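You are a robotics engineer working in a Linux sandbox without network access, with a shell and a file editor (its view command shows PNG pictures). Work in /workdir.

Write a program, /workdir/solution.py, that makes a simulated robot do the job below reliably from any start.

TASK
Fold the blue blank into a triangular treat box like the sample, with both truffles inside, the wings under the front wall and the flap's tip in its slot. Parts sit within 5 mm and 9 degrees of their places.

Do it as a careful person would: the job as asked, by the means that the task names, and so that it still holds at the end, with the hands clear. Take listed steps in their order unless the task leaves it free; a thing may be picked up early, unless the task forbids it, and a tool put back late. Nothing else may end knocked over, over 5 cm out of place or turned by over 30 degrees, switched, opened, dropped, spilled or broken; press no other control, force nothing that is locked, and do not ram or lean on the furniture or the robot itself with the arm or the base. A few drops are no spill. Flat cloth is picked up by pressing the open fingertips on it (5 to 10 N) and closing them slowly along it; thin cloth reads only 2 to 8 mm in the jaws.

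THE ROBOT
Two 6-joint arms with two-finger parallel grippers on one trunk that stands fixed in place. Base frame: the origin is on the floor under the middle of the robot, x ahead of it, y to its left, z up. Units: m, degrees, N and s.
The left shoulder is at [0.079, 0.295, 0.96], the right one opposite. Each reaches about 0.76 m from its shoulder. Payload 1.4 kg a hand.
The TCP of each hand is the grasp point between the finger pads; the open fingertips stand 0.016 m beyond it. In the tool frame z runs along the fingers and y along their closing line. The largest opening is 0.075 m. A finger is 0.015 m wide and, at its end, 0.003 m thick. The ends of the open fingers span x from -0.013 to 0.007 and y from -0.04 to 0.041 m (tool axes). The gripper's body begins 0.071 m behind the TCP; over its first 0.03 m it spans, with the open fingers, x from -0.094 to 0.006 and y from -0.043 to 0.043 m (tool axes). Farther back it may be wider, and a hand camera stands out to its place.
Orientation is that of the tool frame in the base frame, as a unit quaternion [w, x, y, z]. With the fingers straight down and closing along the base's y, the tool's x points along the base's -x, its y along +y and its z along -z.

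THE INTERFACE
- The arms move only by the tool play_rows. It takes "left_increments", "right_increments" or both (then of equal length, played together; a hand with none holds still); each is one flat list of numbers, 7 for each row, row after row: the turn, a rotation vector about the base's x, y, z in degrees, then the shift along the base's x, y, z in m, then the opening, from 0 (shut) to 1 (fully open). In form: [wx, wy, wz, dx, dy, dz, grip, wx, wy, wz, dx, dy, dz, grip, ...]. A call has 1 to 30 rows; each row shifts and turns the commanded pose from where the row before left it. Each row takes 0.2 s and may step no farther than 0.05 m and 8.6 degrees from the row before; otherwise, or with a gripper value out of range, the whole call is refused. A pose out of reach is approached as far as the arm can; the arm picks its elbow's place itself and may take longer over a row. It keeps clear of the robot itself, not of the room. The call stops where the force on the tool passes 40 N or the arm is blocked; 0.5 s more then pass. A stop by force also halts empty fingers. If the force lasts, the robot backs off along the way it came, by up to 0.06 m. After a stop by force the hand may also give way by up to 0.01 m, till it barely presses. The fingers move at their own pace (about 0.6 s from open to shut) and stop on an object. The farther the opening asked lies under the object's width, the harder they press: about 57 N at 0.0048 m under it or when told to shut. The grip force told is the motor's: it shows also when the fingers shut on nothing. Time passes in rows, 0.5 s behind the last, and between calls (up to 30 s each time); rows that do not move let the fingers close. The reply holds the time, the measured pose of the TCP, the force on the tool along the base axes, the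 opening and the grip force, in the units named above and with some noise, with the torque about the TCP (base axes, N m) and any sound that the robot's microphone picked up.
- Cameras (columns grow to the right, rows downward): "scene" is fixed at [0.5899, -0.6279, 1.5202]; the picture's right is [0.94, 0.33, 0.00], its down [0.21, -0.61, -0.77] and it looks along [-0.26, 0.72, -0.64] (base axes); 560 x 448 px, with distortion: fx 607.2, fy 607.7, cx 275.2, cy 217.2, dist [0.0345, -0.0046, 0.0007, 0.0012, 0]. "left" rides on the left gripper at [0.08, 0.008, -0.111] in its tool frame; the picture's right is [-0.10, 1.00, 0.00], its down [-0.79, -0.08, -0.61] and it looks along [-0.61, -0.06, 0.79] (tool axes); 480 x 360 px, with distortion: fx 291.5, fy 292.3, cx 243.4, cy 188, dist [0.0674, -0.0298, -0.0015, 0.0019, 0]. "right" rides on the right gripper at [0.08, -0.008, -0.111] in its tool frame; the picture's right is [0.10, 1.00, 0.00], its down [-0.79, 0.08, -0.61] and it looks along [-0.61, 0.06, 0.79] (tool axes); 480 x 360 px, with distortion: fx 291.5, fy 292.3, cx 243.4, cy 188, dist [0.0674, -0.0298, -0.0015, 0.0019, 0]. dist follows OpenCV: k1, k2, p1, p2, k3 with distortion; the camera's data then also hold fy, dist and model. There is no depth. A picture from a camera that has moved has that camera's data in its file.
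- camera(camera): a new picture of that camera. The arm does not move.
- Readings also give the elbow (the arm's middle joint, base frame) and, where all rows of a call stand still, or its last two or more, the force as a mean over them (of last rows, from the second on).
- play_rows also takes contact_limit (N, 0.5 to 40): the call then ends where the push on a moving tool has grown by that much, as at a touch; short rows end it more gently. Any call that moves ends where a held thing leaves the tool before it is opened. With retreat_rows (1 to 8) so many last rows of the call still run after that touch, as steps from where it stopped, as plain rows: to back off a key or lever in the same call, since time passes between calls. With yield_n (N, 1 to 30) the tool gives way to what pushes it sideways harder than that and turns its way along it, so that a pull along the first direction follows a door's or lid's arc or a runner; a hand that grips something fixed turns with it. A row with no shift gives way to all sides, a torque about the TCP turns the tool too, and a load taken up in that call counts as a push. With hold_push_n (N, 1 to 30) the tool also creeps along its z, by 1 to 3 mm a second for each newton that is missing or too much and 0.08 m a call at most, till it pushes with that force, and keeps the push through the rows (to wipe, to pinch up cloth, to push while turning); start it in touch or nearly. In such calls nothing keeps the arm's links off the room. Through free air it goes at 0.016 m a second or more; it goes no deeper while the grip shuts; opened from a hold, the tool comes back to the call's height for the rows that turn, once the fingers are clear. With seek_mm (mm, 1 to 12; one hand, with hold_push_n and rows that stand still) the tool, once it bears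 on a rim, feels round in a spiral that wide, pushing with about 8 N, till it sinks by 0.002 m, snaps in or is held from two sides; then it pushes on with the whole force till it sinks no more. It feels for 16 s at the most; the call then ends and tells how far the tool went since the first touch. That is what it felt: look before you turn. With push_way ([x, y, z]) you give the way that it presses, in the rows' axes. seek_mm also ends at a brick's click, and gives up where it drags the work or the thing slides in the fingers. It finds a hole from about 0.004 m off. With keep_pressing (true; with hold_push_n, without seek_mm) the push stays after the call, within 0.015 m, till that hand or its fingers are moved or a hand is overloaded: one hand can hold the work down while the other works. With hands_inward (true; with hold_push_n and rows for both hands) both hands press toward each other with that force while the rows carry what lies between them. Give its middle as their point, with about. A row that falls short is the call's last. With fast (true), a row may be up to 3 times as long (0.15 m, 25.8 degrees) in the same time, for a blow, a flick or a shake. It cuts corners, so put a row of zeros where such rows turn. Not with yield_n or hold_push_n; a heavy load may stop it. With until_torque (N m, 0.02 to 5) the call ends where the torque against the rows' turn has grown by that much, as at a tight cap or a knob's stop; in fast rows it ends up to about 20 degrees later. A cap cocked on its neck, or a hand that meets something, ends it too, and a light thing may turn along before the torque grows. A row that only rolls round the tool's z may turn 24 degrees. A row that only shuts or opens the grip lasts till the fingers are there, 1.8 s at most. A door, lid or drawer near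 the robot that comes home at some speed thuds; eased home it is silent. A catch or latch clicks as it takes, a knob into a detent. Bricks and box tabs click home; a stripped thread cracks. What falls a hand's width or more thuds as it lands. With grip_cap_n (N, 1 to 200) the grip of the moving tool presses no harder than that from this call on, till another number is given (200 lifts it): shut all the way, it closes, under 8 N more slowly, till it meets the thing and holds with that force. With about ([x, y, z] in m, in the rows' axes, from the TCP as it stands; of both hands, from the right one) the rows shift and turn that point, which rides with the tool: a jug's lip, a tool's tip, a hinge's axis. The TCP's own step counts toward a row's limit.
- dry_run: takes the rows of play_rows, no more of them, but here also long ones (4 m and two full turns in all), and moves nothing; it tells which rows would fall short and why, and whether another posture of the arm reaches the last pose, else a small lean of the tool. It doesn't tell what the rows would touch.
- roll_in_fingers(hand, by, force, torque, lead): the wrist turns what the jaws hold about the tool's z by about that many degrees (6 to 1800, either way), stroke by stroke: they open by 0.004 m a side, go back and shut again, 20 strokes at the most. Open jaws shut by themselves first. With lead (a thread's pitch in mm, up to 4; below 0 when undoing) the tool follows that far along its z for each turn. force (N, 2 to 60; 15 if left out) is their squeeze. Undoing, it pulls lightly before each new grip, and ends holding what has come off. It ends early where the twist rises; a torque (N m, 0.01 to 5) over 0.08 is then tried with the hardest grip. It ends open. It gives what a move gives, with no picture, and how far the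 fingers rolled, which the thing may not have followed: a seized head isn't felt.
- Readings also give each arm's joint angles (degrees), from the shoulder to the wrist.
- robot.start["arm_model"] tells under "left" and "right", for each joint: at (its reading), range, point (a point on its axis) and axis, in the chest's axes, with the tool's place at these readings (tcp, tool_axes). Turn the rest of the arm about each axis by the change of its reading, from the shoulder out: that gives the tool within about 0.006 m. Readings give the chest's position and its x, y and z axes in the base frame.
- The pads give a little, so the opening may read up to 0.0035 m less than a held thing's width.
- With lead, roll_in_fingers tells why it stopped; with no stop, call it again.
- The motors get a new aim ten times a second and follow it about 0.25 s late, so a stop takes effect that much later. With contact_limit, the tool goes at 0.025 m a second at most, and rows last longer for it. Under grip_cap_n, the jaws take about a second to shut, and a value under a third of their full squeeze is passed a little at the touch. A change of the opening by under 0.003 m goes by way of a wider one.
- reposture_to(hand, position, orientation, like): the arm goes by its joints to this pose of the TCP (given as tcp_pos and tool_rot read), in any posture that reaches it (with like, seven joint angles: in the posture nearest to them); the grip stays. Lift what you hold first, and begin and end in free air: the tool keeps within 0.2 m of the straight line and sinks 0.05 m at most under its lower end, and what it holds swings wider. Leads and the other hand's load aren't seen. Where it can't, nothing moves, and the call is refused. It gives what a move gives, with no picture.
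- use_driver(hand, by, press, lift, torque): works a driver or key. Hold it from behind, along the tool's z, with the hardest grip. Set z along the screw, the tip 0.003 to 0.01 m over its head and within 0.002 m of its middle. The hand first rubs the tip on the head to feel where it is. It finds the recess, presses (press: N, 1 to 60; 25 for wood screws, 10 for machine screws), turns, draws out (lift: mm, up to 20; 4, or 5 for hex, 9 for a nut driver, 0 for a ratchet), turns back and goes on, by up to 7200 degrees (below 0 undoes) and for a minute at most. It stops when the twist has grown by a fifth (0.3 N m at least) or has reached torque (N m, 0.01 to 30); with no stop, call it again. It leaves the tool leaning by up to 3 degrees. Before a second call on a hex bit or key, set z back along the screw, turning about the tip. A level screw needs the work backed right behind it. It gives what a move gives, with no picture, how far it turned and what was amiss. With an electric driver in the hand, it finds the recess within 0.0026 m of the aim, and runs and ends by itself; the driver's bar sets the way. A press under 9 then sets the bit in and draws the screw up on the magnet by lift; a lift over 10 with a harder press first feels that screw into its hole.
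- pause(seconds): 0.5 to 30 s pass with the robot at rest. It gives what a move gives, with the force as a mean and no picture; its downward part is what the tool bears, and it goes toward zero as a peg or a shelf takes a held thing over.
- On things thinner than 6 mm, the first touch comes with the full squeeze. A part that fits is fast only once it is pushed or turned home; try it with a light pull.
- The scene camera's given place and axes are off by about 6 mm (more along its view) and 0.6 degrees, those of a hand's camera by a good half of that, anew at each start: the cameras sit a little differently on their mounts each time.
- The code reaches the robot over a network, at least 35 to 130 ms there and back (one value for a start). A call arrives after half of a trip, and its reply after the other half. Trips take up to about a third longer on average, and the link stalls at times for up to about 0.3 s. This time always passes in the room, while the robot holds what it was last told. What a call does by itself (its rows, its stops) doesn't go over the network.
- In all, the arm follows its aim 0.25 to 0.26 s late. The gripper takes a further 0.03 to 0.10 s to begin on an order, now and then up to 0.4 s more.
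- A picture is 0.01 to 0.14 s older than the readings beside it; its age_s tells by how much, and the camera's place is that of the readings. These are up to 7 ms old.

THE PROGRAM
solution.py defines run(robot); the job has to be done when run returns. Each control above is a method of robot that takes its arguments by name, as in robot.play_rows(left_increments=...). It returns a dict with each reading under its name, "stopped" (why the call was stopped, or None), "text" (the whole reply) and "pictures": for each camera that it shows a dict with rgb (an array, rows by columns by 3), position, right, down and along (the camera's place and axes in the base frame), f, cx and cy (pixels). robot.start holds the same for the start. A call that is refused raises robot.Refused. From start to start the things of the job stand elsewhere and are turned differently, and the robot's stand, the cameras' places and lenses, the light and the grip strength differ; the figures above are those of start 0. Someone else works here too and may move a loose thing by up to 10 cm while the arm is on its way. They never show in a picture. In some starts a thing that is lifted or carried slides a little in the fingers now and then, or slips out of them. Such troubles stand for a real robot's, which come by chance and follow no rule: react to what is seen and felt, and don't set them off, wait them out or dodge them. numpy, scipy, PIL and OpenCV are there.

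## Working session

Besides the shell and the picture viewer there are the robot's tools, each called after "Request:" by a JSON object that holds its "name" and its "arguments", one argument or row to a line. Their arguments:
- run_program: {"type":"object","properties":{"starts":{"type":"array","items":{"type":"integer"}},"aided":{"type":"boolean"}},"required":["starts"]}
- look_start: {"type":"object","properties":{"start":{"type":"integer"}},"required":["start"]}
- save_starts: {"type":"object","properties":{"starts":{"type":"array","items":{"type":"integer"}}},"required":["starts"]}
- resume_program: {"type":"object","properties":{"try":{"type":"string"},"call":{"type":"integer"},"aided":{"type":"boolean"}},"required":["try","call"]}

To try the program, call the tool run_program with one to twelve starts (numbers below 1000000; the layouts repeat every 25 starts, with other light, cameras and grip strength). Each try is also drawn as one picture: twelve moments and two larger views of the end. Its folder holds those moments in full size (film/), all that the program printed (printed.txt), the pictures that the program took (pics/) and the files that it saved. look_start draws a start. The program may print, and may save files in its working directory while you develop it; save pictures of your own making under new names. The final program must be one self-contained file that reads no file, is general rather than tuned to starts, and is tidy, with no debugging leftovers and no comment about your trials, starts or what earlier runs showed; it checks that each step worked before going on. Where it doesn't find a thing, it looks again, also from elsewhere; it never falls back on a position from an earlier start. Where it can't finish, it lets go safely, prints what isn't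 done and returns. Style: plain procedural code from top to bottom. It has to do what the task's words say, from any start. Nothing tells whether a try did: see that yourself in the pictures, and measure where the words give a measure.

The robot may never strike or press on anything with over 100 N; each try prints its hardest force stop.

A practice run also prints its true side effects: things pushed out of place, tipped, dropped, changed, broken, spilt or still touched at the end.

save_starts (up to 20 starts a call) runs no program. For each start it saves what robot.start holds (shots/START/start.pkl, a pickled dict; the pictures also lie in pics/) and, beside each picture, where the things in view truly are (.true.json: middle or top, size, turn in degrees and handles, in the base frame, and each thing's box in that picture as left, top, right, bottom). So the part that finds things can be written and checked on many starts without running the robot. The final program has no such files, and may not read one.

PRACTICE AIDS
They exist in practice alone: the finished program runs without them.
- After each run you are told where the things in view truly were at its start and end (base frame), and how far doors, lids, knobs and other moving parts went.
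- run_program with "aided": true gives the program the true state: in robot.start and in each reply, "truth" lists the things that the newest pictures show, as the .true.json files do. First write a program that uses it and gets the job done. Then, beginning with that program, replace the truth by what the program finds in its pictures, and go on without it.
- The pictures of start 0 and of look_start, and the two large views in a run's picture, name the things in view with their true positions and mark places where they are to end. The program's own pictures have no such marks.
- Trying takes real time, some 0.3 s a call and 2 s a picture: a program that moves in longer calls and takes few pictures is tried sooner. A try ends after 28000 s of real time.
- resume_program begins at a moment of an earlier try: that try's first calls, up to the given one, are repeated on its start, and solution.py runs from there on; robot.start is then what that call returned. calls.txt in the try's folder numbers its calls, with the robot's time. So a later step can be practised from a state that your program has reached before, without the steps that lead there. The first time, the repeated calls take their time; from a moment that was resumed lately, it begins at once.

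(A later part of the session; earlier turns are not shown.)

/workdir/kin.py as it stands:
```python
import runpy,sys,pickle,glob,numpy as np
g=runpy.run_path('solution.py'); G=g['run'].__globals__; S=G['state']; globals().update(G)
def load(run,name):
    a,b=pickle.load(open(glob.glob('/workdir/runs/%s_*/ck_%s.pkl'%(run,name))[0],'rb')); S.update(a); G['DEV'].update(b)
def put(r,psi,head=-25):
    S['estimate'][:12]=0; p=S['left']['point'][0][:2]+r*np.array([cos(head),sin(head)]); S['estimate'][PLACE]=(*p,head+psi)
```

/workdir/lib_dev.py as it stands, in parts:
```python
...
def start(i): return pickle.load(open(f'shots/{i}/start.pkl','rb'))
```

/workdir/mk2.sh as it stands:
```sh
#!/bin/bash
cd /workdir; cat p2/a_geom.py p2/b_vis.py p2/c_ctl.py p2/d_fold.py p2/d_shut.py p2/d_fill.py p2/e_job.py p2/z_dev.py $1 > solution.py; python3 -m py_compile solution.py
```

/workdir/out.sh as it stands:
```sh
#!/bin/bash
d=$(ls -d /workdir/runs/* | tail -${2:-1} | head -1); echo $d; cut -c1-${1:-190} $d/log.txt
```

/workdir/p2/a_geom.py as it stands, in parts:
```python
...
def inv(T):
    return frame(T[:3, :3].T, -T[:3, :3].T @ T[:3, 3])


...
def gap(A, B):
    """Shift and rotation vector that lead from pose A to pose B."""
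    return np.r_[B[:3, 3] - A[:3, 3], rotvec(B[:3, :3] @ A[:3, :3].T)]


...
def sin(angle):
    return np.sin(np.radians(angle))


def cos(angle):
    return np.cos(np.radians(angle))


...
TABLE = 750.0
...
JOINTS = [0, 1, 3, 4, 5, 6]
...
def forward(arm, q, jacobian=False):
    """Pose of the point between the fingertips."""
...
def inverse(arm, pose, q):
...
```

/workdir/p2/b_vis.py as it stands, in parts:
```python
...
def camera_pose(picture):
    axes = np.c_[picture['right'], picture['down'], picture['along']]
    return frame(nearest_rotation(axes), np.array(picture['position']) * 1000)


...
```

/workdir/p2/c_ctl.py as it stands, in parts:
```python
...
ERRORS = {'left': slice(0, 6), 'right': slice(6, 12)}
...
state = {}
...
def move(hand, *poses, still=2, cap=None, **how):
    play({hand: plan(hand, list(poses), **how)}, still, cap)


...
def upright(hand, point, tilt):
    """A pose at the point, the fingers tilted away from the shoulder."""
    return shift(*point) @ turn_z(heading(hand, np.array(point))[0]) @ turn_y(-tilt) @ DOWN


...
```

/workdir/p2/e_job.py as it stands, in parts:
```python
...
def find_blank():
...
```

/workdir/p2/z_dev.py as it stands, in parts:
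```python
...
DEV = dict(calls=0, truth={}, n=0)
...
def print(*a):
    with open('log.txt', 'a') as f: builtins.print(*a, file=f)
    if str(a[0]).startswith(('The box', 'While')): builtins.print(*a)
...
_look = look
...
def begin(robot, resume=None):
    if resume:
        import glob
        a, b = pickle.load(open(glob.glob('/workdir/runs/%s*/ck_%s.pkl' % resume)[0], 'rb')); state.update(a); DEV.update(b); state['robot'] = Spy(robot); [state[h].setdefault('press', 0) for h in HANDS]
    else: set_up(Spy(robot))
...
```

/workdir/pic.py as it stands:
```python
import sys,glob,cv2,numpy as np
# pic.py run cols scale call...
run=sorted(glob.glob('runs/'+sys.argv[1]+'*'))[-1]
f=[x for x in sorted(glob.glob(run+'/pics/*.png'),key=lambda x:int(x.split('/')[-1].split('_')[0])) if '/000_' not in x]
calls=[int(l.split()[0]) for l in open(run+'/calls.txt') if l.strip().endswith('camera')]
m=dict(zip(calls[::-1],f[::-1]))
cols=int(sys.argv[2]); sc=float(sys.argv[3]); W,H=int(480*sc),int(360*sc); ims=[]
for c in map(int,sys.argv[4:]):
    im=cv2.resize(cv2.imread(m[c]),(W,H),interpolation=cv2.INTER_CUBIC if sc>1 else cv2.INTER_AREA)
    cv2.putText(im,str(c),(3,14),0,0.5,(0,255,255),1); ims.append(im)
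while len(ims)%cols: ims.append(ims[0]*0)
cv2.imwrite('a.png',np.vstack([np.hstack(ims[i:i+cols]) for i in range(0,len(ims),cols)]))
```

```bash
cd /workdir; sed -n '/CHECKPOINT found/,/CHECKPOINT ends/p' runs/073_start7/log.txt | grep -v "^  down" | cut -c1-150 | head -130
```

```text
CHECKPOINT found 9
Ll 11 True 202/203 b1.2  j [ 0.1 -1.9  1. ] [502  88   2] T 490 87 3  
Ll 14 True 163/163 b1.7  j [ 4.2  4.3 -1.7] [486  46  32] T 474 48 33  
Ll 16 True 84/84 b1.8  j [ 0.1  0.5 -0.8] [486  46  32] T 474 48 33  
Ll 19 True 170/170 b2.0  j [-4.4 -2.  -0.2] [504  66  49] T 491 67 49  
Ll 21 True 116/116 b2.1  j [ 3.4 -2.8  0.5] [502  66  49] T 491 67 49  
  caught 28 w 54.9 f 20.7 F [-5.4  0.3 25.1] tip [29.1 -0.7 -0.8] 
  leaned 30 w 47.5 f 0.1 F [-4.8 -1.8 21.1] tip [14.1  5.5 15.9] T 489 64 50 Lend=2
Ll 34 True 162/162 b2.0  j [ 1.2  0.9 -0.7] [502  64  49] T 488 65 49 Lend=0 
Ll 36 True 114/114 b1.7  j [ 0.3 -1.6  0.6] [501  64  49] T 488 65 49  
  caught 39 w 54.3 f 5.3 F [-6.   2.5 23. ] tip [31.1 -2.1 -1.1] 
  leaned 41 w 53.6 f 7.6 F [ 0.1 -2.1 18.3] tip [ 22.2 -15.    4.4] T 487 64 51 Lend=56
Ll 45 True 168/168 b1.8  j [-5.5 -7.6 -0.8] [499  72  49] T 485 74 49 Lend=22 
Ll 47 True 116/116 b1.5  j [-2.2 -1.4  1.3] [498  74  49] T 485 74 49  
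  caught 54 w 53.0 f 4.5 F [-6.5  2.8 15.1] tip [26.5  3.3 -1.2] 
  leaned 56 w 47.3 f 0.1 F [-0.4 -2.3 27.3] tip [ 11.9 -19.   38.4] T 487 76 49 Rend=2
Ll 60 True 163/163 b1.5  j [-3.2  5.7 -0.8] [503  73  49] T 492 74 49 Rend=0 
Ll 62 True 123/123 b1.4  j [-1.4  1.1  1.1] [504  74  49] T 492 74 49  
  caught 69 w 51.1 f 3.1 F [ 0.2  0.5 22.9] tip [29.6  0.3 -2.1] 
  leaned 71 w 47.8 f 0.1 F [-1.6 -1.7 24.9] tip [15.9  2.3 17.2] T 494 76 49 
Ll 75 True 159/160 b1.4  j [-1.9 -1.5 -0.5] [505  75  49] T 494 76 49  
Ll 77 True 124/125 b1.4  j [-1.   1.9  0.5] [506  76  48] T 494 76 49  
  caught 85 w 52.8 f 2.8 F [ 3.1 -0.8 18.4] tip [26.2  5.6 -1.2] 
  leaned 87 w 47.2 f 0.0 F [-1.2  0.  24.1] tip [ 9.9  6.7 17.5] T 495 77 49 Rend=3
Ll 91 True 167/167 b1.5  j [-1.5  0.8 -0.1] [508  75  48] T 497 76 49 Rend=1 
Ll 93 True 118/118 b1.5  j [-1.8  2.8 -0.1] [509  76  48] T 497 76 49  
  caught 102 w 50.3 f 1.1 F [-3.8  1.3 16.4] tip [26.7  4.3 -1.2] 
  leaned 104 w 48.5 f 0.1 F [-3.3 -1.3 23.4] tip [13.2  5.1 19.5] T 499 77 49 
Ll 108 True 163/163 b1.6  j [-2.6  3.3 -0.2] [514  75  47] T 504 76 48  
Ll 110 True 118/118 b1.5  j [-0.1 -0.6  1. ] [514  75  47] T 504 76 48  
  caught 118 w 50.1 f 4.6 F [-5.4  2.7 18.8] tip [23.6  8.4 -0.9] 
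   STOP 119 stopped in row 7 (left hand): the arm was blocked (hand on something o 0.0491 0.1
folding the ends: the arm was stopped in row 7 (left hand): the arm was blocked (hand on something outside); the commanded pose is now the measured on
Ll 124 True 167/168 b1.7  j [-6.2  7.9 -0.9] [524  74  47] T 512 76 48  ERR back+4
Ll 126 True 157/158 b2.6  j [ 2.5 -4.3  0.9] [525  73  47] T 512 76 48  
Ll 129 True 175/175 b1.8  j [ 2.3  4.1 -1. ] [520  63  60] T 508 68 61  
Ll 131 True 112/116 b8.1  j [  5.8 -23.2  23.5] [519  60  60] T 508 68 61  
Ll 133 True 119/120 b7.9  j [ -5.6  25.9 -21.7] [522  62  60] T 508 68 61  
Ll 135 True 117/117 b7.4 x2 j [-1.4 -6.9  9.1] [524  65  60] T 508 68 61  
   STOP 141 stopped in row 7 (left hand): the force on the tool passed its limit a 0.064 0.1
folding the ends: the arm was stopped in row 7 (left hand): the force on the tool passed its limit at 40 N (the readings are from after the stop); the
Ll 146 True 163/164 b9.4 x2 j [ -2.6  23.8 -11. ] [535  61  58] T 527 62 57  
Ll 148 True 73/73 b5.0  j [1.5 1.  0.5] [536  61  57] T 527 62 57  
Ll 151 True 160/160 b3.4  j [ 1.3 -1.5 -1.5] [527  50  44] T 516 55 45  
Ll 153 True 155/155 b2.0  j [-0.7 -3.1  1.1] [528  50  44] T 516 55 45  
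Ll 156 True 173/174 b1.9  j [ 1.   4.8 -1. ] [524  39  54] T 513 47 55  
Ll 158 True 82/82 b2.5  j [-0.3 -0.1 -0.5] [524  40  54] T 513 47 55  
Ll 161 True 160/160 b2.4  j [-6.6 -6.5 -0.1] [527  60  69] T 514 65 69  
Ll 163 True 161/161 b2.2  j [ 1.9 -3.1  0.6] [525  60  69] T 514 65 69  
Ll 166 True 176/176 b1.8  j [-4.9  2.6  0.4] [534  71  59] T 521 75 59  
Ll 168 True 119/119 b1.6  j [1.8 1.5 0.5] [534  71  58] T 521 75 59  
  caught 175 w 50.1 f 11.8 F [-2.9  1.5 21.6] tip [32.2  3.3 -2. ] 
  leaned 177 w 48.2 f 0.1 F [-1.5 -1.5 24.6] tip [18.1  4.1 17.7] T 522 76 59 
Ll 181 True 170/171 b1.5  j [ 0.4 -3.8 -1.3] [531  72  60] T 517 75 60  
Ll 183 True 116/116 b1.4  j [ 2.3 -0.   1.5] [531  72  59] T 517 75 60  
  caught 191 w 54.6 f 4.1 F [-6.9  2.1 20. ] tip [25.9 11.  -1.5] 
  leaned 193 w 47.5 f 0.2 F [-4.2  2.2 22.5] tip [ 7.5 10.6 18.5] T 519 79 60 Rwing=1
Ll 197 True 178/178 b1.7  j [-5.4  2.  -1. ] [533  75  59] T 521 77 60  
Ll 199 True 116/116 b1.6  j [1.6 1.  1. ] [534  75  59] T 521 77 60  
  caught 207 w 50.1 f 0.6 F [-0.2 -0.9 19.9] tip [24.1  9.  -0.9] 
   STOP 208 stopped in row 7 (left hand): the arm was blocked (hand on something o 0.0499 0.0
folding the ends: the arm was stopped in row 7 (left hand): the arm was blocked (hand on something outside); the commanded pose is now the measured on
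Ll 213 True 164/164 b1.6  j [-5.3  0.1 -0.7] [535  78  55] T 523 78 55  
Ll 215 True 66/67 b2.2  j [-0.9 -0.1  0.4] [536  78  55] T 523 78 55  
Ll 218 True 164/165 b2.3  j [ 4.7 -6.2 -0.2] [519  69  38] T 508 71 38  
Ll 220 True 156/156 b1.7  j [-1.5 -1.4  0.5] [520  69  38] T 508 71 38  
Ll 223 True 172/172 b1.7  j [-0.2  3.5 -0.3] [515  61  48] T 504 64 49  
Ll 225 True 116/120 b1.9  j [-1.9 -2.9  2.7] [514  62  48] T 504 64 49  
  caught 233 w 58.6 f 4.6 F [-4.8  2.6 27.1] tip [31.5 -5.9 -0.6] 
  leaned 235 w 48.4 f 0.0 F [ 0.6 -0.4 22.7] tip [12.6 -2.4 18.7] T 526 61 49 
Ll 239 True 160/160 b1.8  j [-7.4 10.3 -2.2] [523  63  49] T 516 65 49  
Ll 241 True 114/116 b8.0  j [  4.2 -12.8  11.1] [520  66  49] T 516 65 49  
Ll 243 True 142/143 b8.2  j [ -9.8  26.1 -17.5] [530  62  49] T 516 65 49  
Ll 245 True 111/113 b8.4  j [ 2.7 -9.7  9.5] [528  64  49] T 516 65 49  
  caught 253 w 58.9 f 8.8 F [-2.6  0.3 18.4] tip [26.9  3.1 -1.2] 
  leaned 255 w 53.0 f 14.7 F [ 1.9 -0.1 24.1] tip [10.9 -3.1 31.1] T 515 67 50 Rend=58
Ll 259 True 144/148 b3.5  j [  4.9 -11.4  -0.3] [518  67  49] T 506 70 51 Rend=26 
Ll 261 True 105/107 b3.8  j [-0.2  1.7 -0.8] [518  66  50] T 506 70 51  
  around 267 w 22.0 f 0.1 F [-2.5  3.   0. ] tip [44.3 -0.7 13.2] T 506 70 51 
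  pinched 269 w 0.6 f 56.6 F [ 1.8 -4.9 -1.9] tip [27.   2.7 34.6] T 506 69 53 t1 Lend=51
  folded 271 w 0.6 f 57.5 F [ 7.1 -1.1  1. ] tip [-29.9  -4.9  -2.8] T 526 64 49 front=1 Lend=141
Ll 276 True 145/149 b2.5  j [3.8 0.1 0.4] [516  64  50] T 504 68 51 Lend=75 
Ll 278 True 128/129 b2.4  j [-3.4  2.   0.7] [516  65  50] T 504 68 51  
  around 284 w 21.3 f 0.1 F [-8.  -0.2  0.3] tip [39.7  2.1 12.9] T 504 68 51 
  pinched 286 w 0.6 f 57.6 F [11.7  0.4 -0.5] tip [26.6  2.2 32.1] T 506 72 50 t1 Rend=51 Rwing=-1
  folded 288 w 0.6 f 57.3 F [ 0.7 -0.5  3.4] tip [-35.8  18.8  36. ] T 494 76 53 t5 Rend=134
Ll 293 True 155/156 b2.3  j [ -1.6 -10.9   0.6] [512  72  52] T 502 76 53 Rend=72 
Ll 295 True 142/144 b1.5  j [-3.   1.1 -0.2] [514  70  52] T 502 76 53  
  pinned 52 reach 151 301 w 75.0 f 0.1 F [-5.4  1.7  6.5] tip [-13.3  -1.1   3. ] 
  scooped 303 w 31.5 f 0.1 F [ 2.7 -0.5  7.9] tip [-34.8   0.3   8.5] T 505 76 51 Rend=140
Ll 307 True 143/146 b0.9  j [ 3.2  1.9 -1.1] [514  67  50] T 503 75 51 Rend=77 
Ll 309 True 146/146 b1.1  j [ 0.6  0.4 -0.1] [514  67  50] T 503 75 51  
  pinned 56 reach 161 315 w 74.4 f 0.0 F [-3.3  1.4 13.1] tip [-18.7  -2.    0.9] 
  scooped 317 w 31.7 f 0.2 F [-3.9 -0.2 12.5] tip [-41.4   0.4   4.6] T 502 72 51 Lend=157
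Ll 321 True 133/134 b1.2  j [-2.5  0.5  0.1] [516  67  50] T 503 73 51 Lend=86 
Ll 323 True 135/138 b7.3 x2 j [ 2.3 -8.  12.1] [519  67  50] T 503 73 51  
  pinned 57 reach 165 329 w 74.4 f 0.2 F [-2.2  1.7 21. ] tip [-19.7  -4.3  15.8] 
  scooped 331 w 29.6 f 0.1 F [-1.7  0.2 20.5] tip [-45.4   5.5  14.7] T 513 64 33 Rend=138
Ll 335 False 44/106 b9.0  j [0. 0. 0.] [519  67  50] T 500 70 33 Rend=79 ERR Rend+11
Ll 337 True 128/134 b2.7  j [ 3.6 -9.7 -6.1] [514  56  30] T 500 70 33  ERR Rend-5
Ll 339 True 133/134 b2.8  j [ 0.4 -1.4 -3.9] [509  60  31] T 500 70 33  
  around 345 w 14.4 f 0.0 F [ 4.  -3.2 -0.9] tip [  2.3 -10.9  31.1] T 500 70 33 
  pinched 347 w 0.6 f 57.2 F [-0.3 -1.2 -0.3] tip [  0.4 -11.5  31.4] T 500 70 34 
Ll 352 True 140/142 b2.3  j [-0.6  5.1 -1.3] [502  87  57] T 492 94 59  
Ll 354 True 137/139 b1.6  j [-3.4  0.8 -0.7] [504  86  57] T 492 94 59  
  pinned 58 reach 166 360 w 74.9 f 0.1 F [-4.   1.6 13.4] tip [-20.4  -0.9   1.9] 
  scooped 362 w 31.2 f 0.1 F [-1.   1.1  9. ] tip [-40.9  -2.3   5.2] T 494 91 56 Rend=158
Ll 366 True 119/120 b1.4  j [ 6.1  2.3 -0.9] [502  82  54] T 493 90 56 Rend=87 
Ll 368 True 135/138 b1.5  j [-0.4  1.1 -0.1] [503  81  54] T 493 90 56  
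  pinned 61 reach 170 374 w 68.9 f 0.0 F [-0.5 -0.6 10.7] tip [-27.3   1.6   1. ] 
  scooped 376 w 32.8 f 1.7 F [-6.8  0.   8.6] tip [-43.2   2.2   3.3] T 491 89 56 Lend=167 Lwing=-6
Ll 380 True 122/122 b1.4  j [-5.9 -2.  -0.6] [504  86  54] T 495 93 56 Lend=94 Lwing=-1 
Ll 382 True 115/119 b1.6  j [-0.7 -5.2  4.5] [505  86  55] T 495 93 56  
  pinned 61 reach 170 388 w 69.9 f 0.0 F [1.1 0.3 8.2] tip [-26.6   1.1   5.2] 
  scooped 390 w 33.4 f 4.5 F [ 2.5 -0.5  8.4] tip [-43.9  -0.    6.8] T 498 85 50 Rend=163
Ll 394 True 119/119 b7.6 x2 j [ 5.4 12.5 -4.2] [504  77  49] T 497 85 50 Rend=92 
CHECKPOINT ends 394
```

```bash
cd /workdir; cat relook.py | head -30; cat > jerr.py <<'E'
import sys,glob,gzip,pickle,numpy as np
src=''.join(open('p2/%s.py'%n).read() for n in 'a_geom b_vis c_ctl d_fold'.split()); exec(src)
np.set_printoptions(precision=1,suppress=True,linewidth=200)
def data(run):
    fs=sorted(glob.glob('runs/%s/look_*.pkl'%run)); L=[pickle.load(gzip.open(f)) for f in fs]; out=[]
    for k in range(len(L)-1):
        hand,before,pic,T=L[k]; after=L[k+1][1]; call=int(fs[k][-7:-4])
        arm=after[hand]; q=before[hand]['q']; e=after['estimate'][ERRORS[hand]]
        out.append((call,hand,np.degrees(q),e,before[hand]['way'],arm))
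    return out
if __name__=='__main__':
    a,b=int(sys.argv[2]),int(sys.argv[3])
    for call,hand,q,e,way,arm in data(sys.argv[1]):
        if a<=call<=b:
            P=forward(arm,np.radians(q)); print(call,hand[0],q,'e',e,'way',way.astype(int),'z',P[:3,2]*90)
E
python jerr.py 073_start7 100 260; python -c "
import pickle;s=pickle.load(open('shots/7/start.pkl','rb'));m=s['arm_model']['left'];print(m['axis'],m['point'],m['at'],m['range'])"
```

```text
# relook.py run call... : refit saved looks offline
from kin import *
import gzip,time,os
ims=[]
for c in sys.argv[1:]:
    f=glob.glob('runs/%s_*/look_%03d.pkl'%(c.split('/')[0],int(c.split('/')[1])))[0]
    hand,before,pic,truth=pickle.load(gzip.open(f)); S.clear(); S.update(before); G['DEV']['truth']=truth; G['DEV']['shown']={}
    if os.environ.get('WIDE'): S['doubt']={**S['doubt'],**{k:10 for k in FOLDS if k!='tip'}}
    class R:
        def camera(s,camera): return {'pictures':pic}
    S['robot']=R(); t=time.time(); ok=G['_look'](hand); fits=S.pop('fits',[])
    print(c,ok,['%d/%d'%(f['matched'].sum(),f['shown'].sum()) for f in fits],'%.1fs'%(time.time()-t),S['estimate'][12:],tr(),'ERR',errs())
    if fits: ims.append(draw_fit(([f for f in fits if f['x'] is S['estimate']] or fits)[-1]))
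if len(ims)>3: ims+=[ims[0]*0]*(len(ims)%2); im=np.vstack([np.hstack(ims[:len(ims)//2]),np.hstack(ims[len(ims)//2:])])
else: im=np.hstack(ims)
k=min(.75,1500/im.shape[1]); cv2.imwrite('a.png',cv2.resize(im,None,fx=k,fy=k,interpolation=cv2.INTER_AREA))
108 l [26.3 61.5 37.  75.8 90.7  3.4] e [ 0.3 -0.3  0.7 -2.9 -0.2 -3.5] way [-1  1 -1  1 -1  1] z [  8.6  -3.  -89.5]
110 l [ 18.2  65.7  44.7  58.3  85.2 -20. ] e [ 0.3 -0.4  0.6 -2.9 -0.2 -3.4] way [-1  1  1 -1 -1 -1] z [ 14.5 -12.7 -87.9]
124 l [25.3 64.9 30.7 76.7 86.4  5.5] e [ 0.3 -0.3  0.7 -2.9 -0.2 -3.3] way [-1  1 -1  1 -1  1] z [  8.4 -10.2 -89. ]
126 l [ 14.1  53.1  67.9  59.5  76.4 -23.3] e [ 0.3  0.  -0.2 -3.4 -0.4 -2.7] way [-1  1  1 -1  0 -1] z [ -5.9 -20.3 -87.5]
129 l [27.  52.6 55.4 61.8 90.7  2.4] e [ 0.3  0.1 -0.1 -3.1 -0.5 -2.8] way [ 1  1 -1  1  1  1] z [ 14.6  -6.3 -88.6]
131 l [17.9 75.3 24.8 73.4 87.5 -7.9] e [ 0.2 -2.  -1.1 -6.1 -1.1 -2.7] way [-1  1 -1  1 -1 -1] z [  8.5  -6.9 -89.3]
133 l [19.7 68.3 42.2 65.3 89.4 -7.8] e [ 0.3 -0.   0.  -3.4 -0.3 -2.6] way [ 0  1 -1  1  0  0] z [  5.9  -3.1 -89.8]
135 l [19.4 76.6 23.5 73.5 88.1 -8.1] e [ 0.3 -0.8 -0.4 -4.  -0.1 -2.7] way [-1  1 -1  1 -1 -1] z [  8.5  -6.1 -89.4]
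146 l [27.9 59.4 53.  50.1 92.6 -0.8] e [ 0.3 -0.1  0.2 -2.5 -0.2 -2.4] way [ 1 -1  1  1 -1  1] z [ 25.8  -9.1 -85.7]
148 l [18.5 66.1 49.7 27.  76.  -0.5] e [ 0.2 -0.1  0.2 -2.6 -0.5 -3.2] way [ 0  1  1 -1  0  0] z [ 43.  -37.5 -69.6]
151 l [26.9 62.9 38.1 70.9 90.6  2.9] e [ 0.2 -0.   0.3 -3.1 -0.4 -2.9] way [ 1 -1 -1  1  1  1] z [ 11.8  -4.9 -89.1]
153 l [ 16.5  55.   61.8  60.5  76.5 -24.5] e [ 0.4 -0.1  0.1 -3.5 -0.7 -2.9] way [-1  1  1 -1  0 -1] z [ -2.  -21.4 -87.4]
156 l [29.1 60.4 41.1 70.4 90.4  2.8] e [ 0.4  0.1  0.1 -3.4 -0.7 -3. ] way [ 1  1 -1  1  1  1] z [ 11.4  -5.6 -89.1]
158 l [36.6 61.5 59.6 21.6 99.  -2.8] e [ 0.4  0.2  0.  -3.2 -0.6 -3. ] way [ 0  1  1 -1  0 -1] z [ 51.6 -20.9 -70.7]
161 l [27.6 61.9 37.  71.8 90.6  2.8] e [ 0.4  0.2  0.  -3.2 -0.5 -3. ] way [-1 -1 -1  1 -1 -1] z [ 13.4  -5.9 -88.8]
163 l [ 37.   49.4  75.2  51.9 102.8  17.5] e [ 0.3  0.3 -0.3 -3.1 -0.3 -2.8] way [ 1  1  1 -1  0  1] z [ 16.3  12.7 -87.6]
166 l [25.7 57.5 46.1 67.4 90.1  2.8] e [ 0.3  0.2 -0.3 -3.  -0.4 -2.8] way [-1  1 -1  1 -1 -1] z [ 12.9  -6.1 -88.9]
168 l [ 16.4  66.8  41.   61.1  86.7 -10. ] e [ 0.2  0.2 -0.3 -2.9 -0.3 -2.9] way [ 0  1 -1  1  0  0] z [ 15.1  -9.9 -88.2]
181 l [25.3 61.  42.5 69.2 90.   2.6] e [ 0.2  0.3 -0.3 -3.1 -0.3 -3. ] way [-1 -1 -1  1 -1  1] z [ 10.2  -4.8 -89.3]
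183 l [16.5 65.3 41.9 59.  87.7 -9.5] e [ 0.   0.2 -0.3 -3.2 -0.3 -3. ] way [-1  1  1 -1 -1 -1] z [ 19.6  -9.5 -87.3]
197 l [26.1 56.4 47.4 67.7 90.3  2.9] e [ 0.1  0.3 -0.3 -2.9 -0.5 -3. ] way [-1 -1 -1  1 -1  1] z [ 12.1  -5.4 -89. ]
199 l [16.8 66.5 42.1 58.6 87.8 -9.9] e [-0.   0.2 -0.3 -2.8 -0.4 -3.1] way [-1  1  1 -1 -1 -1] z [ 18.2  -9.1 -87.7]
213 l [23.9 60.3 42.9 69.1 85.1  2.6] e [-0.   0.2 -0.2 -2.7 -0.4 -3. ] way [-1 -1 -1  1 -1  1] z [  7.8 -11.9 -88.9]
215 l [18.3 67.2 46.1 32.4 72.  -3.9] e [-0.   0.2 -0.2 -2.8 -0.4 -2.9] way [ 0  1  1 -1 -1  0] z [ 37.  -41.6 -70.7]
218 l [26.1 55.9 50.1 64.2 91.   2.7] e [-0.   0.2 -0.2 -2.7 -0.4 -2.9] way [ 1 -1 -1  1  1  1] z [ 14.5  -5.4 -88.7]
220 l [ 15.1  58.5  57.8  66.9  77.2 -33.1] e [ 0.1 -0.   0.  -3.1 -0.6 -3.2] way [ 0  1  1 -1  0 -1] z [ -9.9 -17.9 -87.6]
223 l [27.5 50.  59.7 59.  89.6  2.9] e [ 0.1 -0.   0.1 -3.  -0.6 -3.2] way [ 1  1 -1  1  1  1] z [ 15.3  -8.7 -88.3]
225 l [ 19.2  73.2  26.5  69.7  84.6 -18.1] e [ 0.2 -0.3  0.1 -3.1 -0.8 -3.3] way [ 0  1 -1  1  0  0] z [ 12.6 -13.4 -88.1]
239 l [26.9 53.5 57.8 57.6 90.9  2.7] e [ 0.2 -0.4  0.6 -2.8 -0.7 -3.3] way [-1 -1 -1  1 -1  1] z [ 16.2  -6.6 -88.3]
241 l [ 18.7  79.7  14.8  73.7  85.  -18.4] e [ 0.2 -1.3  0.3 -4.1 -0.6 -3.3] way [ 0  1 -1  1  0  0] z [ 14.7 -13.3 -87.8]
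243 l [ 18.7  66.3  47.   61.1  84.6 -18.7] e [ 0.2  0.3  1.3 -2.6 -0.3 -3.2] way [ 0  1 -1  1  0  0] z [  5.6 -10.8 -89.2]
245 l [ 18.6  66.2  41.7  53.3  83.9 -18.5] e [ 0.2 -0.4  0.9 -3.3 -0.3 -3.2] way [-1  1  1 -1 -1  0] z [ 24.4 -18.4 -84.7]
259 l [26.2 56.9 49.7 64.2 90.5  3. ] e [ 0.2 -0.3  0.7 -3.6 -0.9 -4.5] way [-1  1 -1  1 -1  1] z [ 13.3  -5.7 -88.8]
[[0.0, 0.0, -1.0], [0.4959, 0.8684, 0.0], [0.0, 0.0, 0.0], [0.4959, 0.8684, 0.0], [0.4959, 0.8684, 0.0], [0.8684, -0.4959, 0.0019], [0.0033, 0.0096, 0.9999]] [[0.06, 0.3, -0.0409], [0.0774, 0.2901, 0.0], [0.0774, 0.2901, 0.0], [0.1303, 0.2598, 0.2569], [0.3488, 0.1351, 0.239], [0.3832, 0.1154, 0.165], [0.3488, 0.1347, 0.1297]] [29.73, 13.35, 0.0, 94.49, 72.06, 89.43, 28.83] [[-148.0, 173.0], [-88.0, 118.0], [0.0, 0.0], [2.0, 175.0], [-88.0, 88.0], [2.0, 178.0], [-118.0, 118.0]]
```

```bash
cd /workdir; cat > t1.py <<'E'
from jerr import *
for c in (129,131,133,135,146,225,241,243,245,323,335,394):
    hand,b,pic,T=pickle.load(gzip.open('runs/073_start7/look_%03d.pkl'%c)); arm=b[hand]; p=pic[hand]
    P=camera_pose(p)@inv(arm['mount_read']); q=inverse(arm,P,arm['q'])
    print(c,'q',np.degrees(arm['q']),'cam q',np.degrees(q),'res',gap(forward(arm,q),P)[:3],'vs read',gap(forward(arm,arm['q']),P)[:3],'aim',np.degrees(arm['aim']),'sag',np.degrees(arm['sag']),p.get('age_s'))
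E
python t1.py
```

```text
129 q [27.  52.6 55.4 61.8 90.7  2.4] cam q [27.  52.8 55.1 61.9 90.7  2.4] res [ 0. -0.  0.] vs read [ 0.8 -0.1 -0.2] aim [26.8 55.5 50.7 65.4 90.4  2.7] sag [ 1.2 -2.1  4.7 -2.4  3.7 -2.4] 0.034
131 q [17.9 75.3 24.8 73.4 87.5 -7.9] cam q [17.9 76.7 21.7 74.7 87.6 -7.8] res [ 0. -0.  0.] vs read [ 2.5 -0.9  1.4] aim [18.6 70.4 33.7 67.3 88.2 -8.1] sag [ 1.   0.8 -0.1  1.1  3.5 -2.1] 0.043
133 q [19.7 68.3 42.2 65.3 89.4 -7.8] cam q [19.8 68.5 41.7 65.6 89.4 -7.8] res [ 0. -0.  0.] vs read [ 0.2 -0.5 -0.1] aim [19.  72.2 35.1 70.1 88.9 -7.7] sag [ 1.7 -4.2  8.8 -4.9  4.2 -2.3] 0.039
135 q [19.4 76.6 23.5 73.5 88.1 -8.1] cam q [19.4 77.6 21.7 74.4 88.2 -8. ] res [ 0. -0.  0.] vs read [ 0.2 -0.2 -0.7] aim [18.6 71.9 30.6 69.1 88.  -8.2] sag [ 1.7 -0.3  1.7 -0.1  4.2 -2.1] 0.031
146 q [27.9 59.4 53.  50.1 92.6 -0.8] cam q [27.9 59.6 52.7 50.3 92.6 -0.6] res [ 0. -0.  0.] vs read [ 0.3 -0.3 -0.2] aim [26.6 58.3 47.3 67.7 90.1  2.7] sag [  0.6   0.8   4.7 -17.4   3.8  -3.3] 0.027
225 q [ 19.2  73.2  26.5  69.7  84.6 -18.1] cam q [ 19.2  73.6  25.7  69.9  84.7 -18.1] res [ 0. -0.  0.] vs read [ 1.4 -0.7  0.5] aim [ 19.3  67.6  39.2  61.4  84.5 -18.6] sag [ 1.2  0.  -1.1  0.7  5.   0.8] 0.044
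241 q [ 18.7  79.7  14.8  73.7  85.  -18.4] cam q [ 18.7  82.4   9.1  76.5  85.1 -18.4] res [ 0.9 -0.3  0.2] vs read [ 1.4 -0.3  1. ] aim [ 18.7  71.9  30.9  64.9  84.7 -18.3] sag [1.4 0.2 0.2 0.3 5.  0.4] 0.026
243 q [ 18.7  66.3  47.   61.1  84.6 -18.7] cam q [ 18.7  66.5  46.7  61.1  84.6 -18.7] res [ 0. -0.  0.] vs read [ 0.6 -0.5 -0.3] aim [ 18.5  70.7  35.4  64.2  84.5 -18.7] sag [ 1.4 -7.7 16.2 -8.6  4.8  0.4] 0.049
245 q [ 18.6  66.2  41.7  53.3  83.9 -18.5] cam q [ 18.6  66.5  41.1  53.6  83.9 -18.5] res [ 0. -0.  0.] vs read [ 0.5 -0.1 -0.4] aim [ 18.5  65.4  42.3  54.6  84.2 -18.7] sag [ 1.3 -3.3  4.7 -5.5  4.8  0.4] 0.04
323 q [ 24.8  73.1  20.7  79.2  90.2 -11.7] cam q [ 24.8  74.3  18.6  80.4  90.2 -11.6] res [ 0. -0.  0.] vs read [-0.6  0.2 -1.7] aim [ 24.6  65.   33.4  72.6  90.5 -12.1] sag [ 1.4  1.  -2.2  1.8  4.7  0.5] 0.03
335 q [26.2 58.7 59.9 66.3 90.5  2.6] cam q [26.3 59.  59.3 66.6 90.5  2.6] res [ 0. -0.  0.] vs read [ 1.3 -1.   0.3] aim [26.4 56.1 51.7 66.3 90.3  3.1] sag [1.3 1.7 5.9 1.2 5.1 0.2] 0.04
394 q [24.8 56.8 52.5 68.8 90.8  2.7] cam q [24.8 56.9 52.3 68.8 90.9  2.7] res [ 0. -0.  0.] vs read [ 0.3 -0.6 -0.1] aim [25.1 57.5 47.5 71.5 91.3  3.2] sag [ 1.1 -1.3  1.9 -1.1  4.7  0.4] 0.032
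```

```bash
cd /workdir; cat > t1.py <<'E'
from jerr import *
for c in (110,124,126,129,131,133,135,146,225,239,241,243,245,323,335,394):
    hand,b,pic,T=pickle.load(gzip.open('runs/073_start7/look_%03d.pkl'%c)); arm=b[hand]; e=np.radians(b['estimate'][ERRORS[hand]])
    print(c,'tip',forward(arm,arm['q']+e)[:3,3],'aim',forward(arm,arm['aim']+e)[:3,3],'cmd',forward(arm,arm['command']+e)[:3,3],np.degrees(arm['command']),'way',arm['way'],'tq',arm['torque']*10)
E
python t1.py; python pic.py 073_start7 3 0.8 129 131 133 135 241 323
```

```text
110 tip [563.  135.  779.9] aim [567.4 132.3 787.5] cmd [566.9 133.6 772.7] [ 18.   67.   43.8  57.4  84.4 -20.8] way [-1.  1.  1. -1. -1. -1.] tq [0.9 0.4 0.7]
124 tip [511.   68.5 848.3] aim [502.8  80.4 840. ] cmd [499.8  79.5 833.2] [25.9 65.9 32.4 78.1 89.3  4.1] way [-1.  1. -1.  1. -1.  1.] tq [ 0.1 -1.1 -0.6]
126 tip [477.5 169.9 786. ] aim [481.5 168.3 788.5] cmd [466.  179.3 769.4] [ 14.9  52.3  73.3  56.1  79.7 -26.5] way [-1.  1.  1. -1. -1. -1.] tq [1.  0.7 0.8]
129 tip [500.3  73.8 842.7] aim [501.3  74.3 840. ] cmd [492.7  81.2 829.5] [28.4 54.7 54.7 63.9 94.9  1. ] way [ 1.  1. -1.  1.  1.  1.] tq [-0.4 -0.1 -0.7]
131 tip [557.3 136.1 783. ] aim [559.2 131.  787.5] cmd [549.6 139.9 773.1] [ 19.2  72.4  32.9  69.4  90.8 -10.9] way [-1.  1. -1.  1. -1. -1.] tq [1.  0.5 0.4]
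133 tip [556.  123.6 790.5] aim [557.9 128.5 787.8] cmd [546.3 130.4 777.8] [21.  69.3 43.2 66.1 93.8 -9.3] way [ 1.   1.  -1.   1.   0.9  1. ] tq [-0.8 -0.4 -1.2]
135 tip [555.3 125.4 777.2] aim [561.2 130.7 787.8] cmd [551.3 135.  775. ] [ 19.9  72.9  31.6  69.9  91.4 -11.1] way [-1.  1. -1.  1. -1. -1.] tq [0.6 0.5 0.5]
146 tip [549.6  50.  811.3] aim [506.8  73.8 840. ] cmd [552.2  53.8 827.1] [27.5 57.8 52.7 51.2 93.1  0. ] way [ 1. -1.  1.  1. -1.  1.] tq [ 0.   0.3 -0.9]
225 tip [569.8 120.3 793.9] aim [567.3 119.7 788.4] cmd [566.4 126.1 784.8] [ 20.1  68.9  37.4  63.1  88.7 -18.5] way [-1.   1.  -1.   1.  -0.9 -1. ] tq [ 0.7 -0.2  0.7]
239 tip [504.5  73.7 826.8] aim [497.1  71.4 840. ] cmd [505.5  76.8 838.5] [28.  52.4 57.3 58.8 95.1  3.8] way [-1. -1. -1.  1. -1.  1.] tq [ 0.2 -0.9 -0.6]
241 tip [578.5 122.  788.7] aim [575.3 122.4 787.9] cmd [569.2 128.5 776.7] [ 19.7  73.4  30.4  66.1  89.  -18.6] way [-1.   1.  -1.   1.  -0.9 -1. ] tq [ 0.3 -0.9  0.9]
243 tip [544.9 133.3 774.2] aim [572.6 124.9 787.9] cmd [552.  135.7 774.3] [ 19.6  64.3  51.   56.5  88.6 -19. ] way [-1.   1.  -1.   1.  -0.9 -1. ] tq [0.8 0.4 0.3]
245 tip [587.8 117.4 784.8] aim [582.4 121.4 787.9] cmd [590.9 122.3 784.1] [ 19.4  63.4  47.7  48.1  88.2 -18.5] way [-1.   1.   1.  -1.  -1.  -0.3] tq [0.9 0.9 0.6]
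323 tip [535.5  87.4 819.7] aim [535.5  90.4 834.9] cmd [539.6  92.1 829.6] [ 25.6  67.2  30.5  73.4  94.5 -12.3] way [-1.  1. -1. -1. -1. -1.] tq [0.8 0.4 0.5]
335 tip [458.6 100.3 786.2] aim [501.2  76.1 840. ] cmd [469.9  91.3 809.6] [28.1 56.5 58.2 66.6 94.6  3.9] way [ 1. -1.  1. -1. -1.  1.] tq [ 0.4  0.7 -0.7]
394 tip [485.4  97.  824.4] aim [493.4  91.3 840. ] cmd [495.5  89.  850.3] [26.6 54.9 50.1 69.5 95.3  4.3] way [ 1. -1.  1. -1. -1.  1.] tq [ 0.7  0.6 -0.8]
```

View /workdir/a.png

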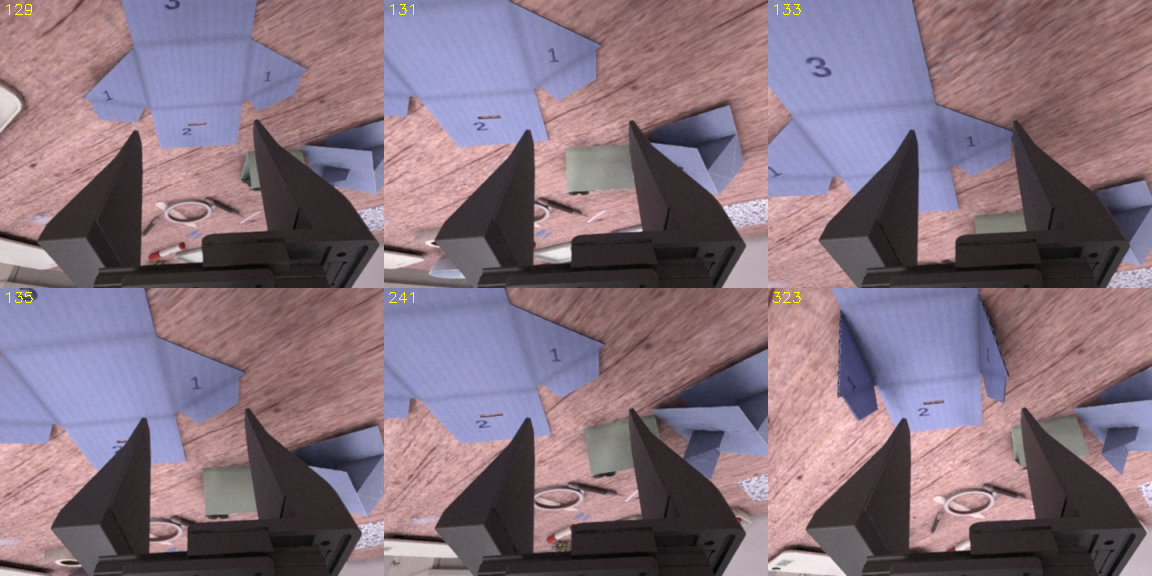

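```bash
cd /workdir; cat > e31.py <<'E'
def run(robot):
    begin(robot)
    find_blank()
    arm = state['left']
    keep = state['estimate'].copy(), state['covariance'].copy()
    for r in (480, 500, 515, 525, 532, 538, 542, 532, 515, 500):
        way = -22
        p = np.array([60 + r * cos(way), 300 + r * sin(way), TABLE + 45])
        state['estimate'], state['covariance'] = keep[0].copy(), keep[1].copy()
        pose = upright('left', p, 10)
        arm['sag'] = np.zeros(6)
        try: move('left', pose, still=4)
        except Trouble as t: print(t); continue
        j = np.array(DEV['last']['left_joint angles'])[JOINTS]
        state['doubt']['arm'] = 3
        ok = _look('left'); state.pop('fits', None)
        print(r, ok, 'robot', j, 'mine', np.degrees(arm['q']), 'aim', np.degrees(arm['aim']), 'e', state['estimate'][:6], 'F', np.array(DEV['last']['left_ft_force']))
E
./mk2.sh e31.py
```

```text
(no output)
```

Request:
{"name": "run_program", "arguments": {
  "starts": [7],
  "aided": true
}}

```text
start 7: the program ran to its end; ended at 27 s after 21 calls; force stops 0; side effects: none; picture: runs/075_start7/film.png
truly, at the start (base frame, m): blue box blank middle [0.49, 0.087, 0.751], turned 3.0 degrees; gold truffle middle [0.416, -0.135, 0.764], turned 67.0 degrees; gold truffle middle [0.408, -0.181, 0.764], turned -84.0 degrees; blue box blank left end middle [0.421, 0.084, 0.751], turned to 0.0 degrees (shut 90.0, open 0.0); blue box blank left wing middle [0.409, 0.057, 0.751], turned to 0.0 degrees (shut 90.0, open 0.0); blue box blank back middle [0.487, 0.158, 0.751], turned to 0.0 degrees (shut 120.0, open 0.0); truffle dish middle [0.405, -0.152, 0.754], turned -84.0 degrees; blue box blank flap middle [0.485, 0.211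, 0.751], turned to 0.0 degrees (shut 120.0, open 0.0); blue box blank tip middle [0.483, 0.243, 0.751], turned to 0.0 degrees (shut 90.0, open 0.0); blue box blank front middle [0.494, 0.018, 0.751], turned to 0.0 degrees (shut 120.0, open 0.0); blue box blank right end middle [0.56, 0.091, 0.751], turned to 0.0 degrees (shut 90.0, open 0.0); blue box blank right wing middle [0.574, 0.065, 0.751], turned to 0.0 degrees (shut 90.0, open 0.0); finished sample box middle [0.511, 0.417, 0.782], turned -90.0 degrees; base of the mint box middle [0.673, 0.093, 0.774], turned to -0.0 degrees (shut 0.0, open 19.0); right side of the mint box middle [0.677, 0.058, 0.766], turned to 0.0 degrees (shut 0.0, open 19.0); front of the mint box middle [0.696, 0.071, 0.78], turned to -0.0 degrees (shut 0.0, open 19.0)
truly, at the end (base frame, m): blue box blank middle [0.49, 0.087, 0.751], turned 3.0 degrees; gold truffle middle [0.408, -0.181, 0.764], turned -84.0 degrees; blue box blank back middle [0.487, 0.158, 0.751], turned to 0.0 degrees (shut 120.0, open 0.0); blue box blank right end middle [0.56, 0.091, 0.751], turned to 0.0 degrees (shut 90.0, open 0.0); blue box blank left end middle [0.421, 0.084, 0.751], turned to 0.0 degrees (shut 90.0, open 0.0); blue box blank right wing middle [0.574, 0.065, 0.751], turned to 0.0 degrees (shut 90.0, open 0.0); blue box blank flap middle [0.485, 0.211, 0.751], turned to 0.0 degrees (shut 120.0, open 0.0); blue box blank front middle [0.494, 0.018, 0.751], turned to 0.0 degrees (shut 120.0, open 0.0); blue box blank left wing middle [0.409, 0.057, 0.751], turned to 0.0 degrees (shut 90.0, open 0.0); blue box blank tip middle [0.483, 0.243, 0.751], turned to 0.0 degrees (shut 90.0, open 0.0); base of the mint box middle [0.673, 0.093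, 0.774], turned to -0.0 degrees (shut 0.0, open 19.0); front of the mint box middle [0.696, 0.071, 0.78], turned to -0.0 degrees (shut 0.0, open 19.0); taped front base flap of the blue box middle [0.699, 0.161, 0.77], turned to 0.1 degrees (shut 90.0, open 0.0); left side of the mint box middle [0.706, 0.106, 0.766], turned to 0.0 degrees (shut 0.0, open 19.0); right back gusset of the mint box middle [0.693, 0.048, 0.75], turned to -0.1 degrees (shut 0.0, open 90.0); lid flap of the mint box middle [0.709, 0.066, 0.77], turned to -0.0 degrees (shut 0.0, open 130.0)
truly, parts that move: blue box blank left end turns from 90 (shut) to 0 (open) degrees: 0 at the start, 0 to 0 on the way, 0 at the end; blue box blank left wing turns from 90 (shut) to 0 (open) degrees: 0 at the start, 0 to 0 on the way, 0 at the end; blue box blank back turns from 120 (shut) to 0 (open) degrees: 0 at the start, 0 to 0 on the way, 0 at the end; blue box blank flap turns from 120 (shut) to 0 (open) degrees: 0 at the start, 0 to 0 on the way, 0 at the end; blue box blank tip turns from 90 (shut) to 0 (open) degrees: 0 at the start, 0 to 0 on the way, 0 at the end; blue box blank front turns from 120 (shut) to 0 (open) degrees: 0 at the start, 0 to 0 on the way, 0 at the end; blue box blank right end turns from 90 (shut) to 0 (open) degrees: 0 at the start, 0 to 0 on the way, 0 at the end; blue box blank right wing turns from 90 (shut) to 0 (open) degrees: 0 at the start, 0 to 0 on the way, 0 at the end
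```

```bash
cd /workdir; ./out.sh 240
```

```text
/workdir/runs/075_start7
Ll 5 True 152/152 b37.0  j [ 1.4 -2.  -1.1] [504  85   5] T 490 87 3  
Ll 7 True 152/152 b2.0  j [2.6 1.5 0.6] [502  86   3] T 490 87 3  
Ll 9 True 147/147 b2.3  j [-0.2 -1.5 -0.6] [502  87   2] T 490 87 3  
480 True robot [22.  55.3 61.3 56.6 90.7  2.8] mine [22.  55.3 61.4 56.6 90.8  2.8] aim [22.1 55.6 60.5 57.  90.5  3. ] e [-0.3 -0.5  0.9 -3.5 -0.4 -2.9] F [-5.6  2.8 -0.8]
500 True robot [22.1 61.9 48.4 63.1 90.3  3. ] mine [22.1 61.9 48.4 63.1 90.3  2.9] aim [22.1 62.1 48.1 62.8 90.5  3. ] e [-0.4 -0.4  0.8 -3.4 -0.4 -3.1] F [-10.3   5.    0.2]
515 True robot [22.1 67.6 35.5 68.4 90.5  3. ] mine [22.1 67.9 35.  68.7 90.6  3. ] aim [22.1 68.9 34.8 69.3 90.5  3. ] e [-0.2 -0.3  0.6 -3.  -0.4 -2.8] F [-2.4  2.5  1.9]
a pose is out of the left arm's reach
a pose is out of the left arm's reach
538 True robot [22.1 68.1 35.5 68.5 90.4  3. ] mine [22.1 68.1 35.6 68.5 90.5  3. ] aim [22.1 69.3 35.  68.8 90.5  3. ] e [-0.3 -0.3  0.6 -3.  -0.3 -2.9] F [-2.7  1.3  1.1]
a pose is out of the left arm's reach
a pose is out of the left arm's reach
515 True robot [22.1 68.9 34.  69.9 90.5  3. ] mine [22.1 69.2 33.4 70.3 90.5  3. ] aim [22.1 68.9 34.8 69.3 90.5  3. ] e [-0.3 -0.1  0.4 -2.8 -0.6 -3.1] F [-7.9  3.2  0.1]
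500 True robot [22.  62.3 50.3 62.6 90.4  3. ] mine [22.  62.4 50.1 62.7 90.3  3. ] aim [22.1 62.1 48.1 62.8 90.5  3. ] e [-0.2 -0.4  0.9 -3.4 -0.3 -3. ] F [ 0.1 -0.3 -2.3]
```

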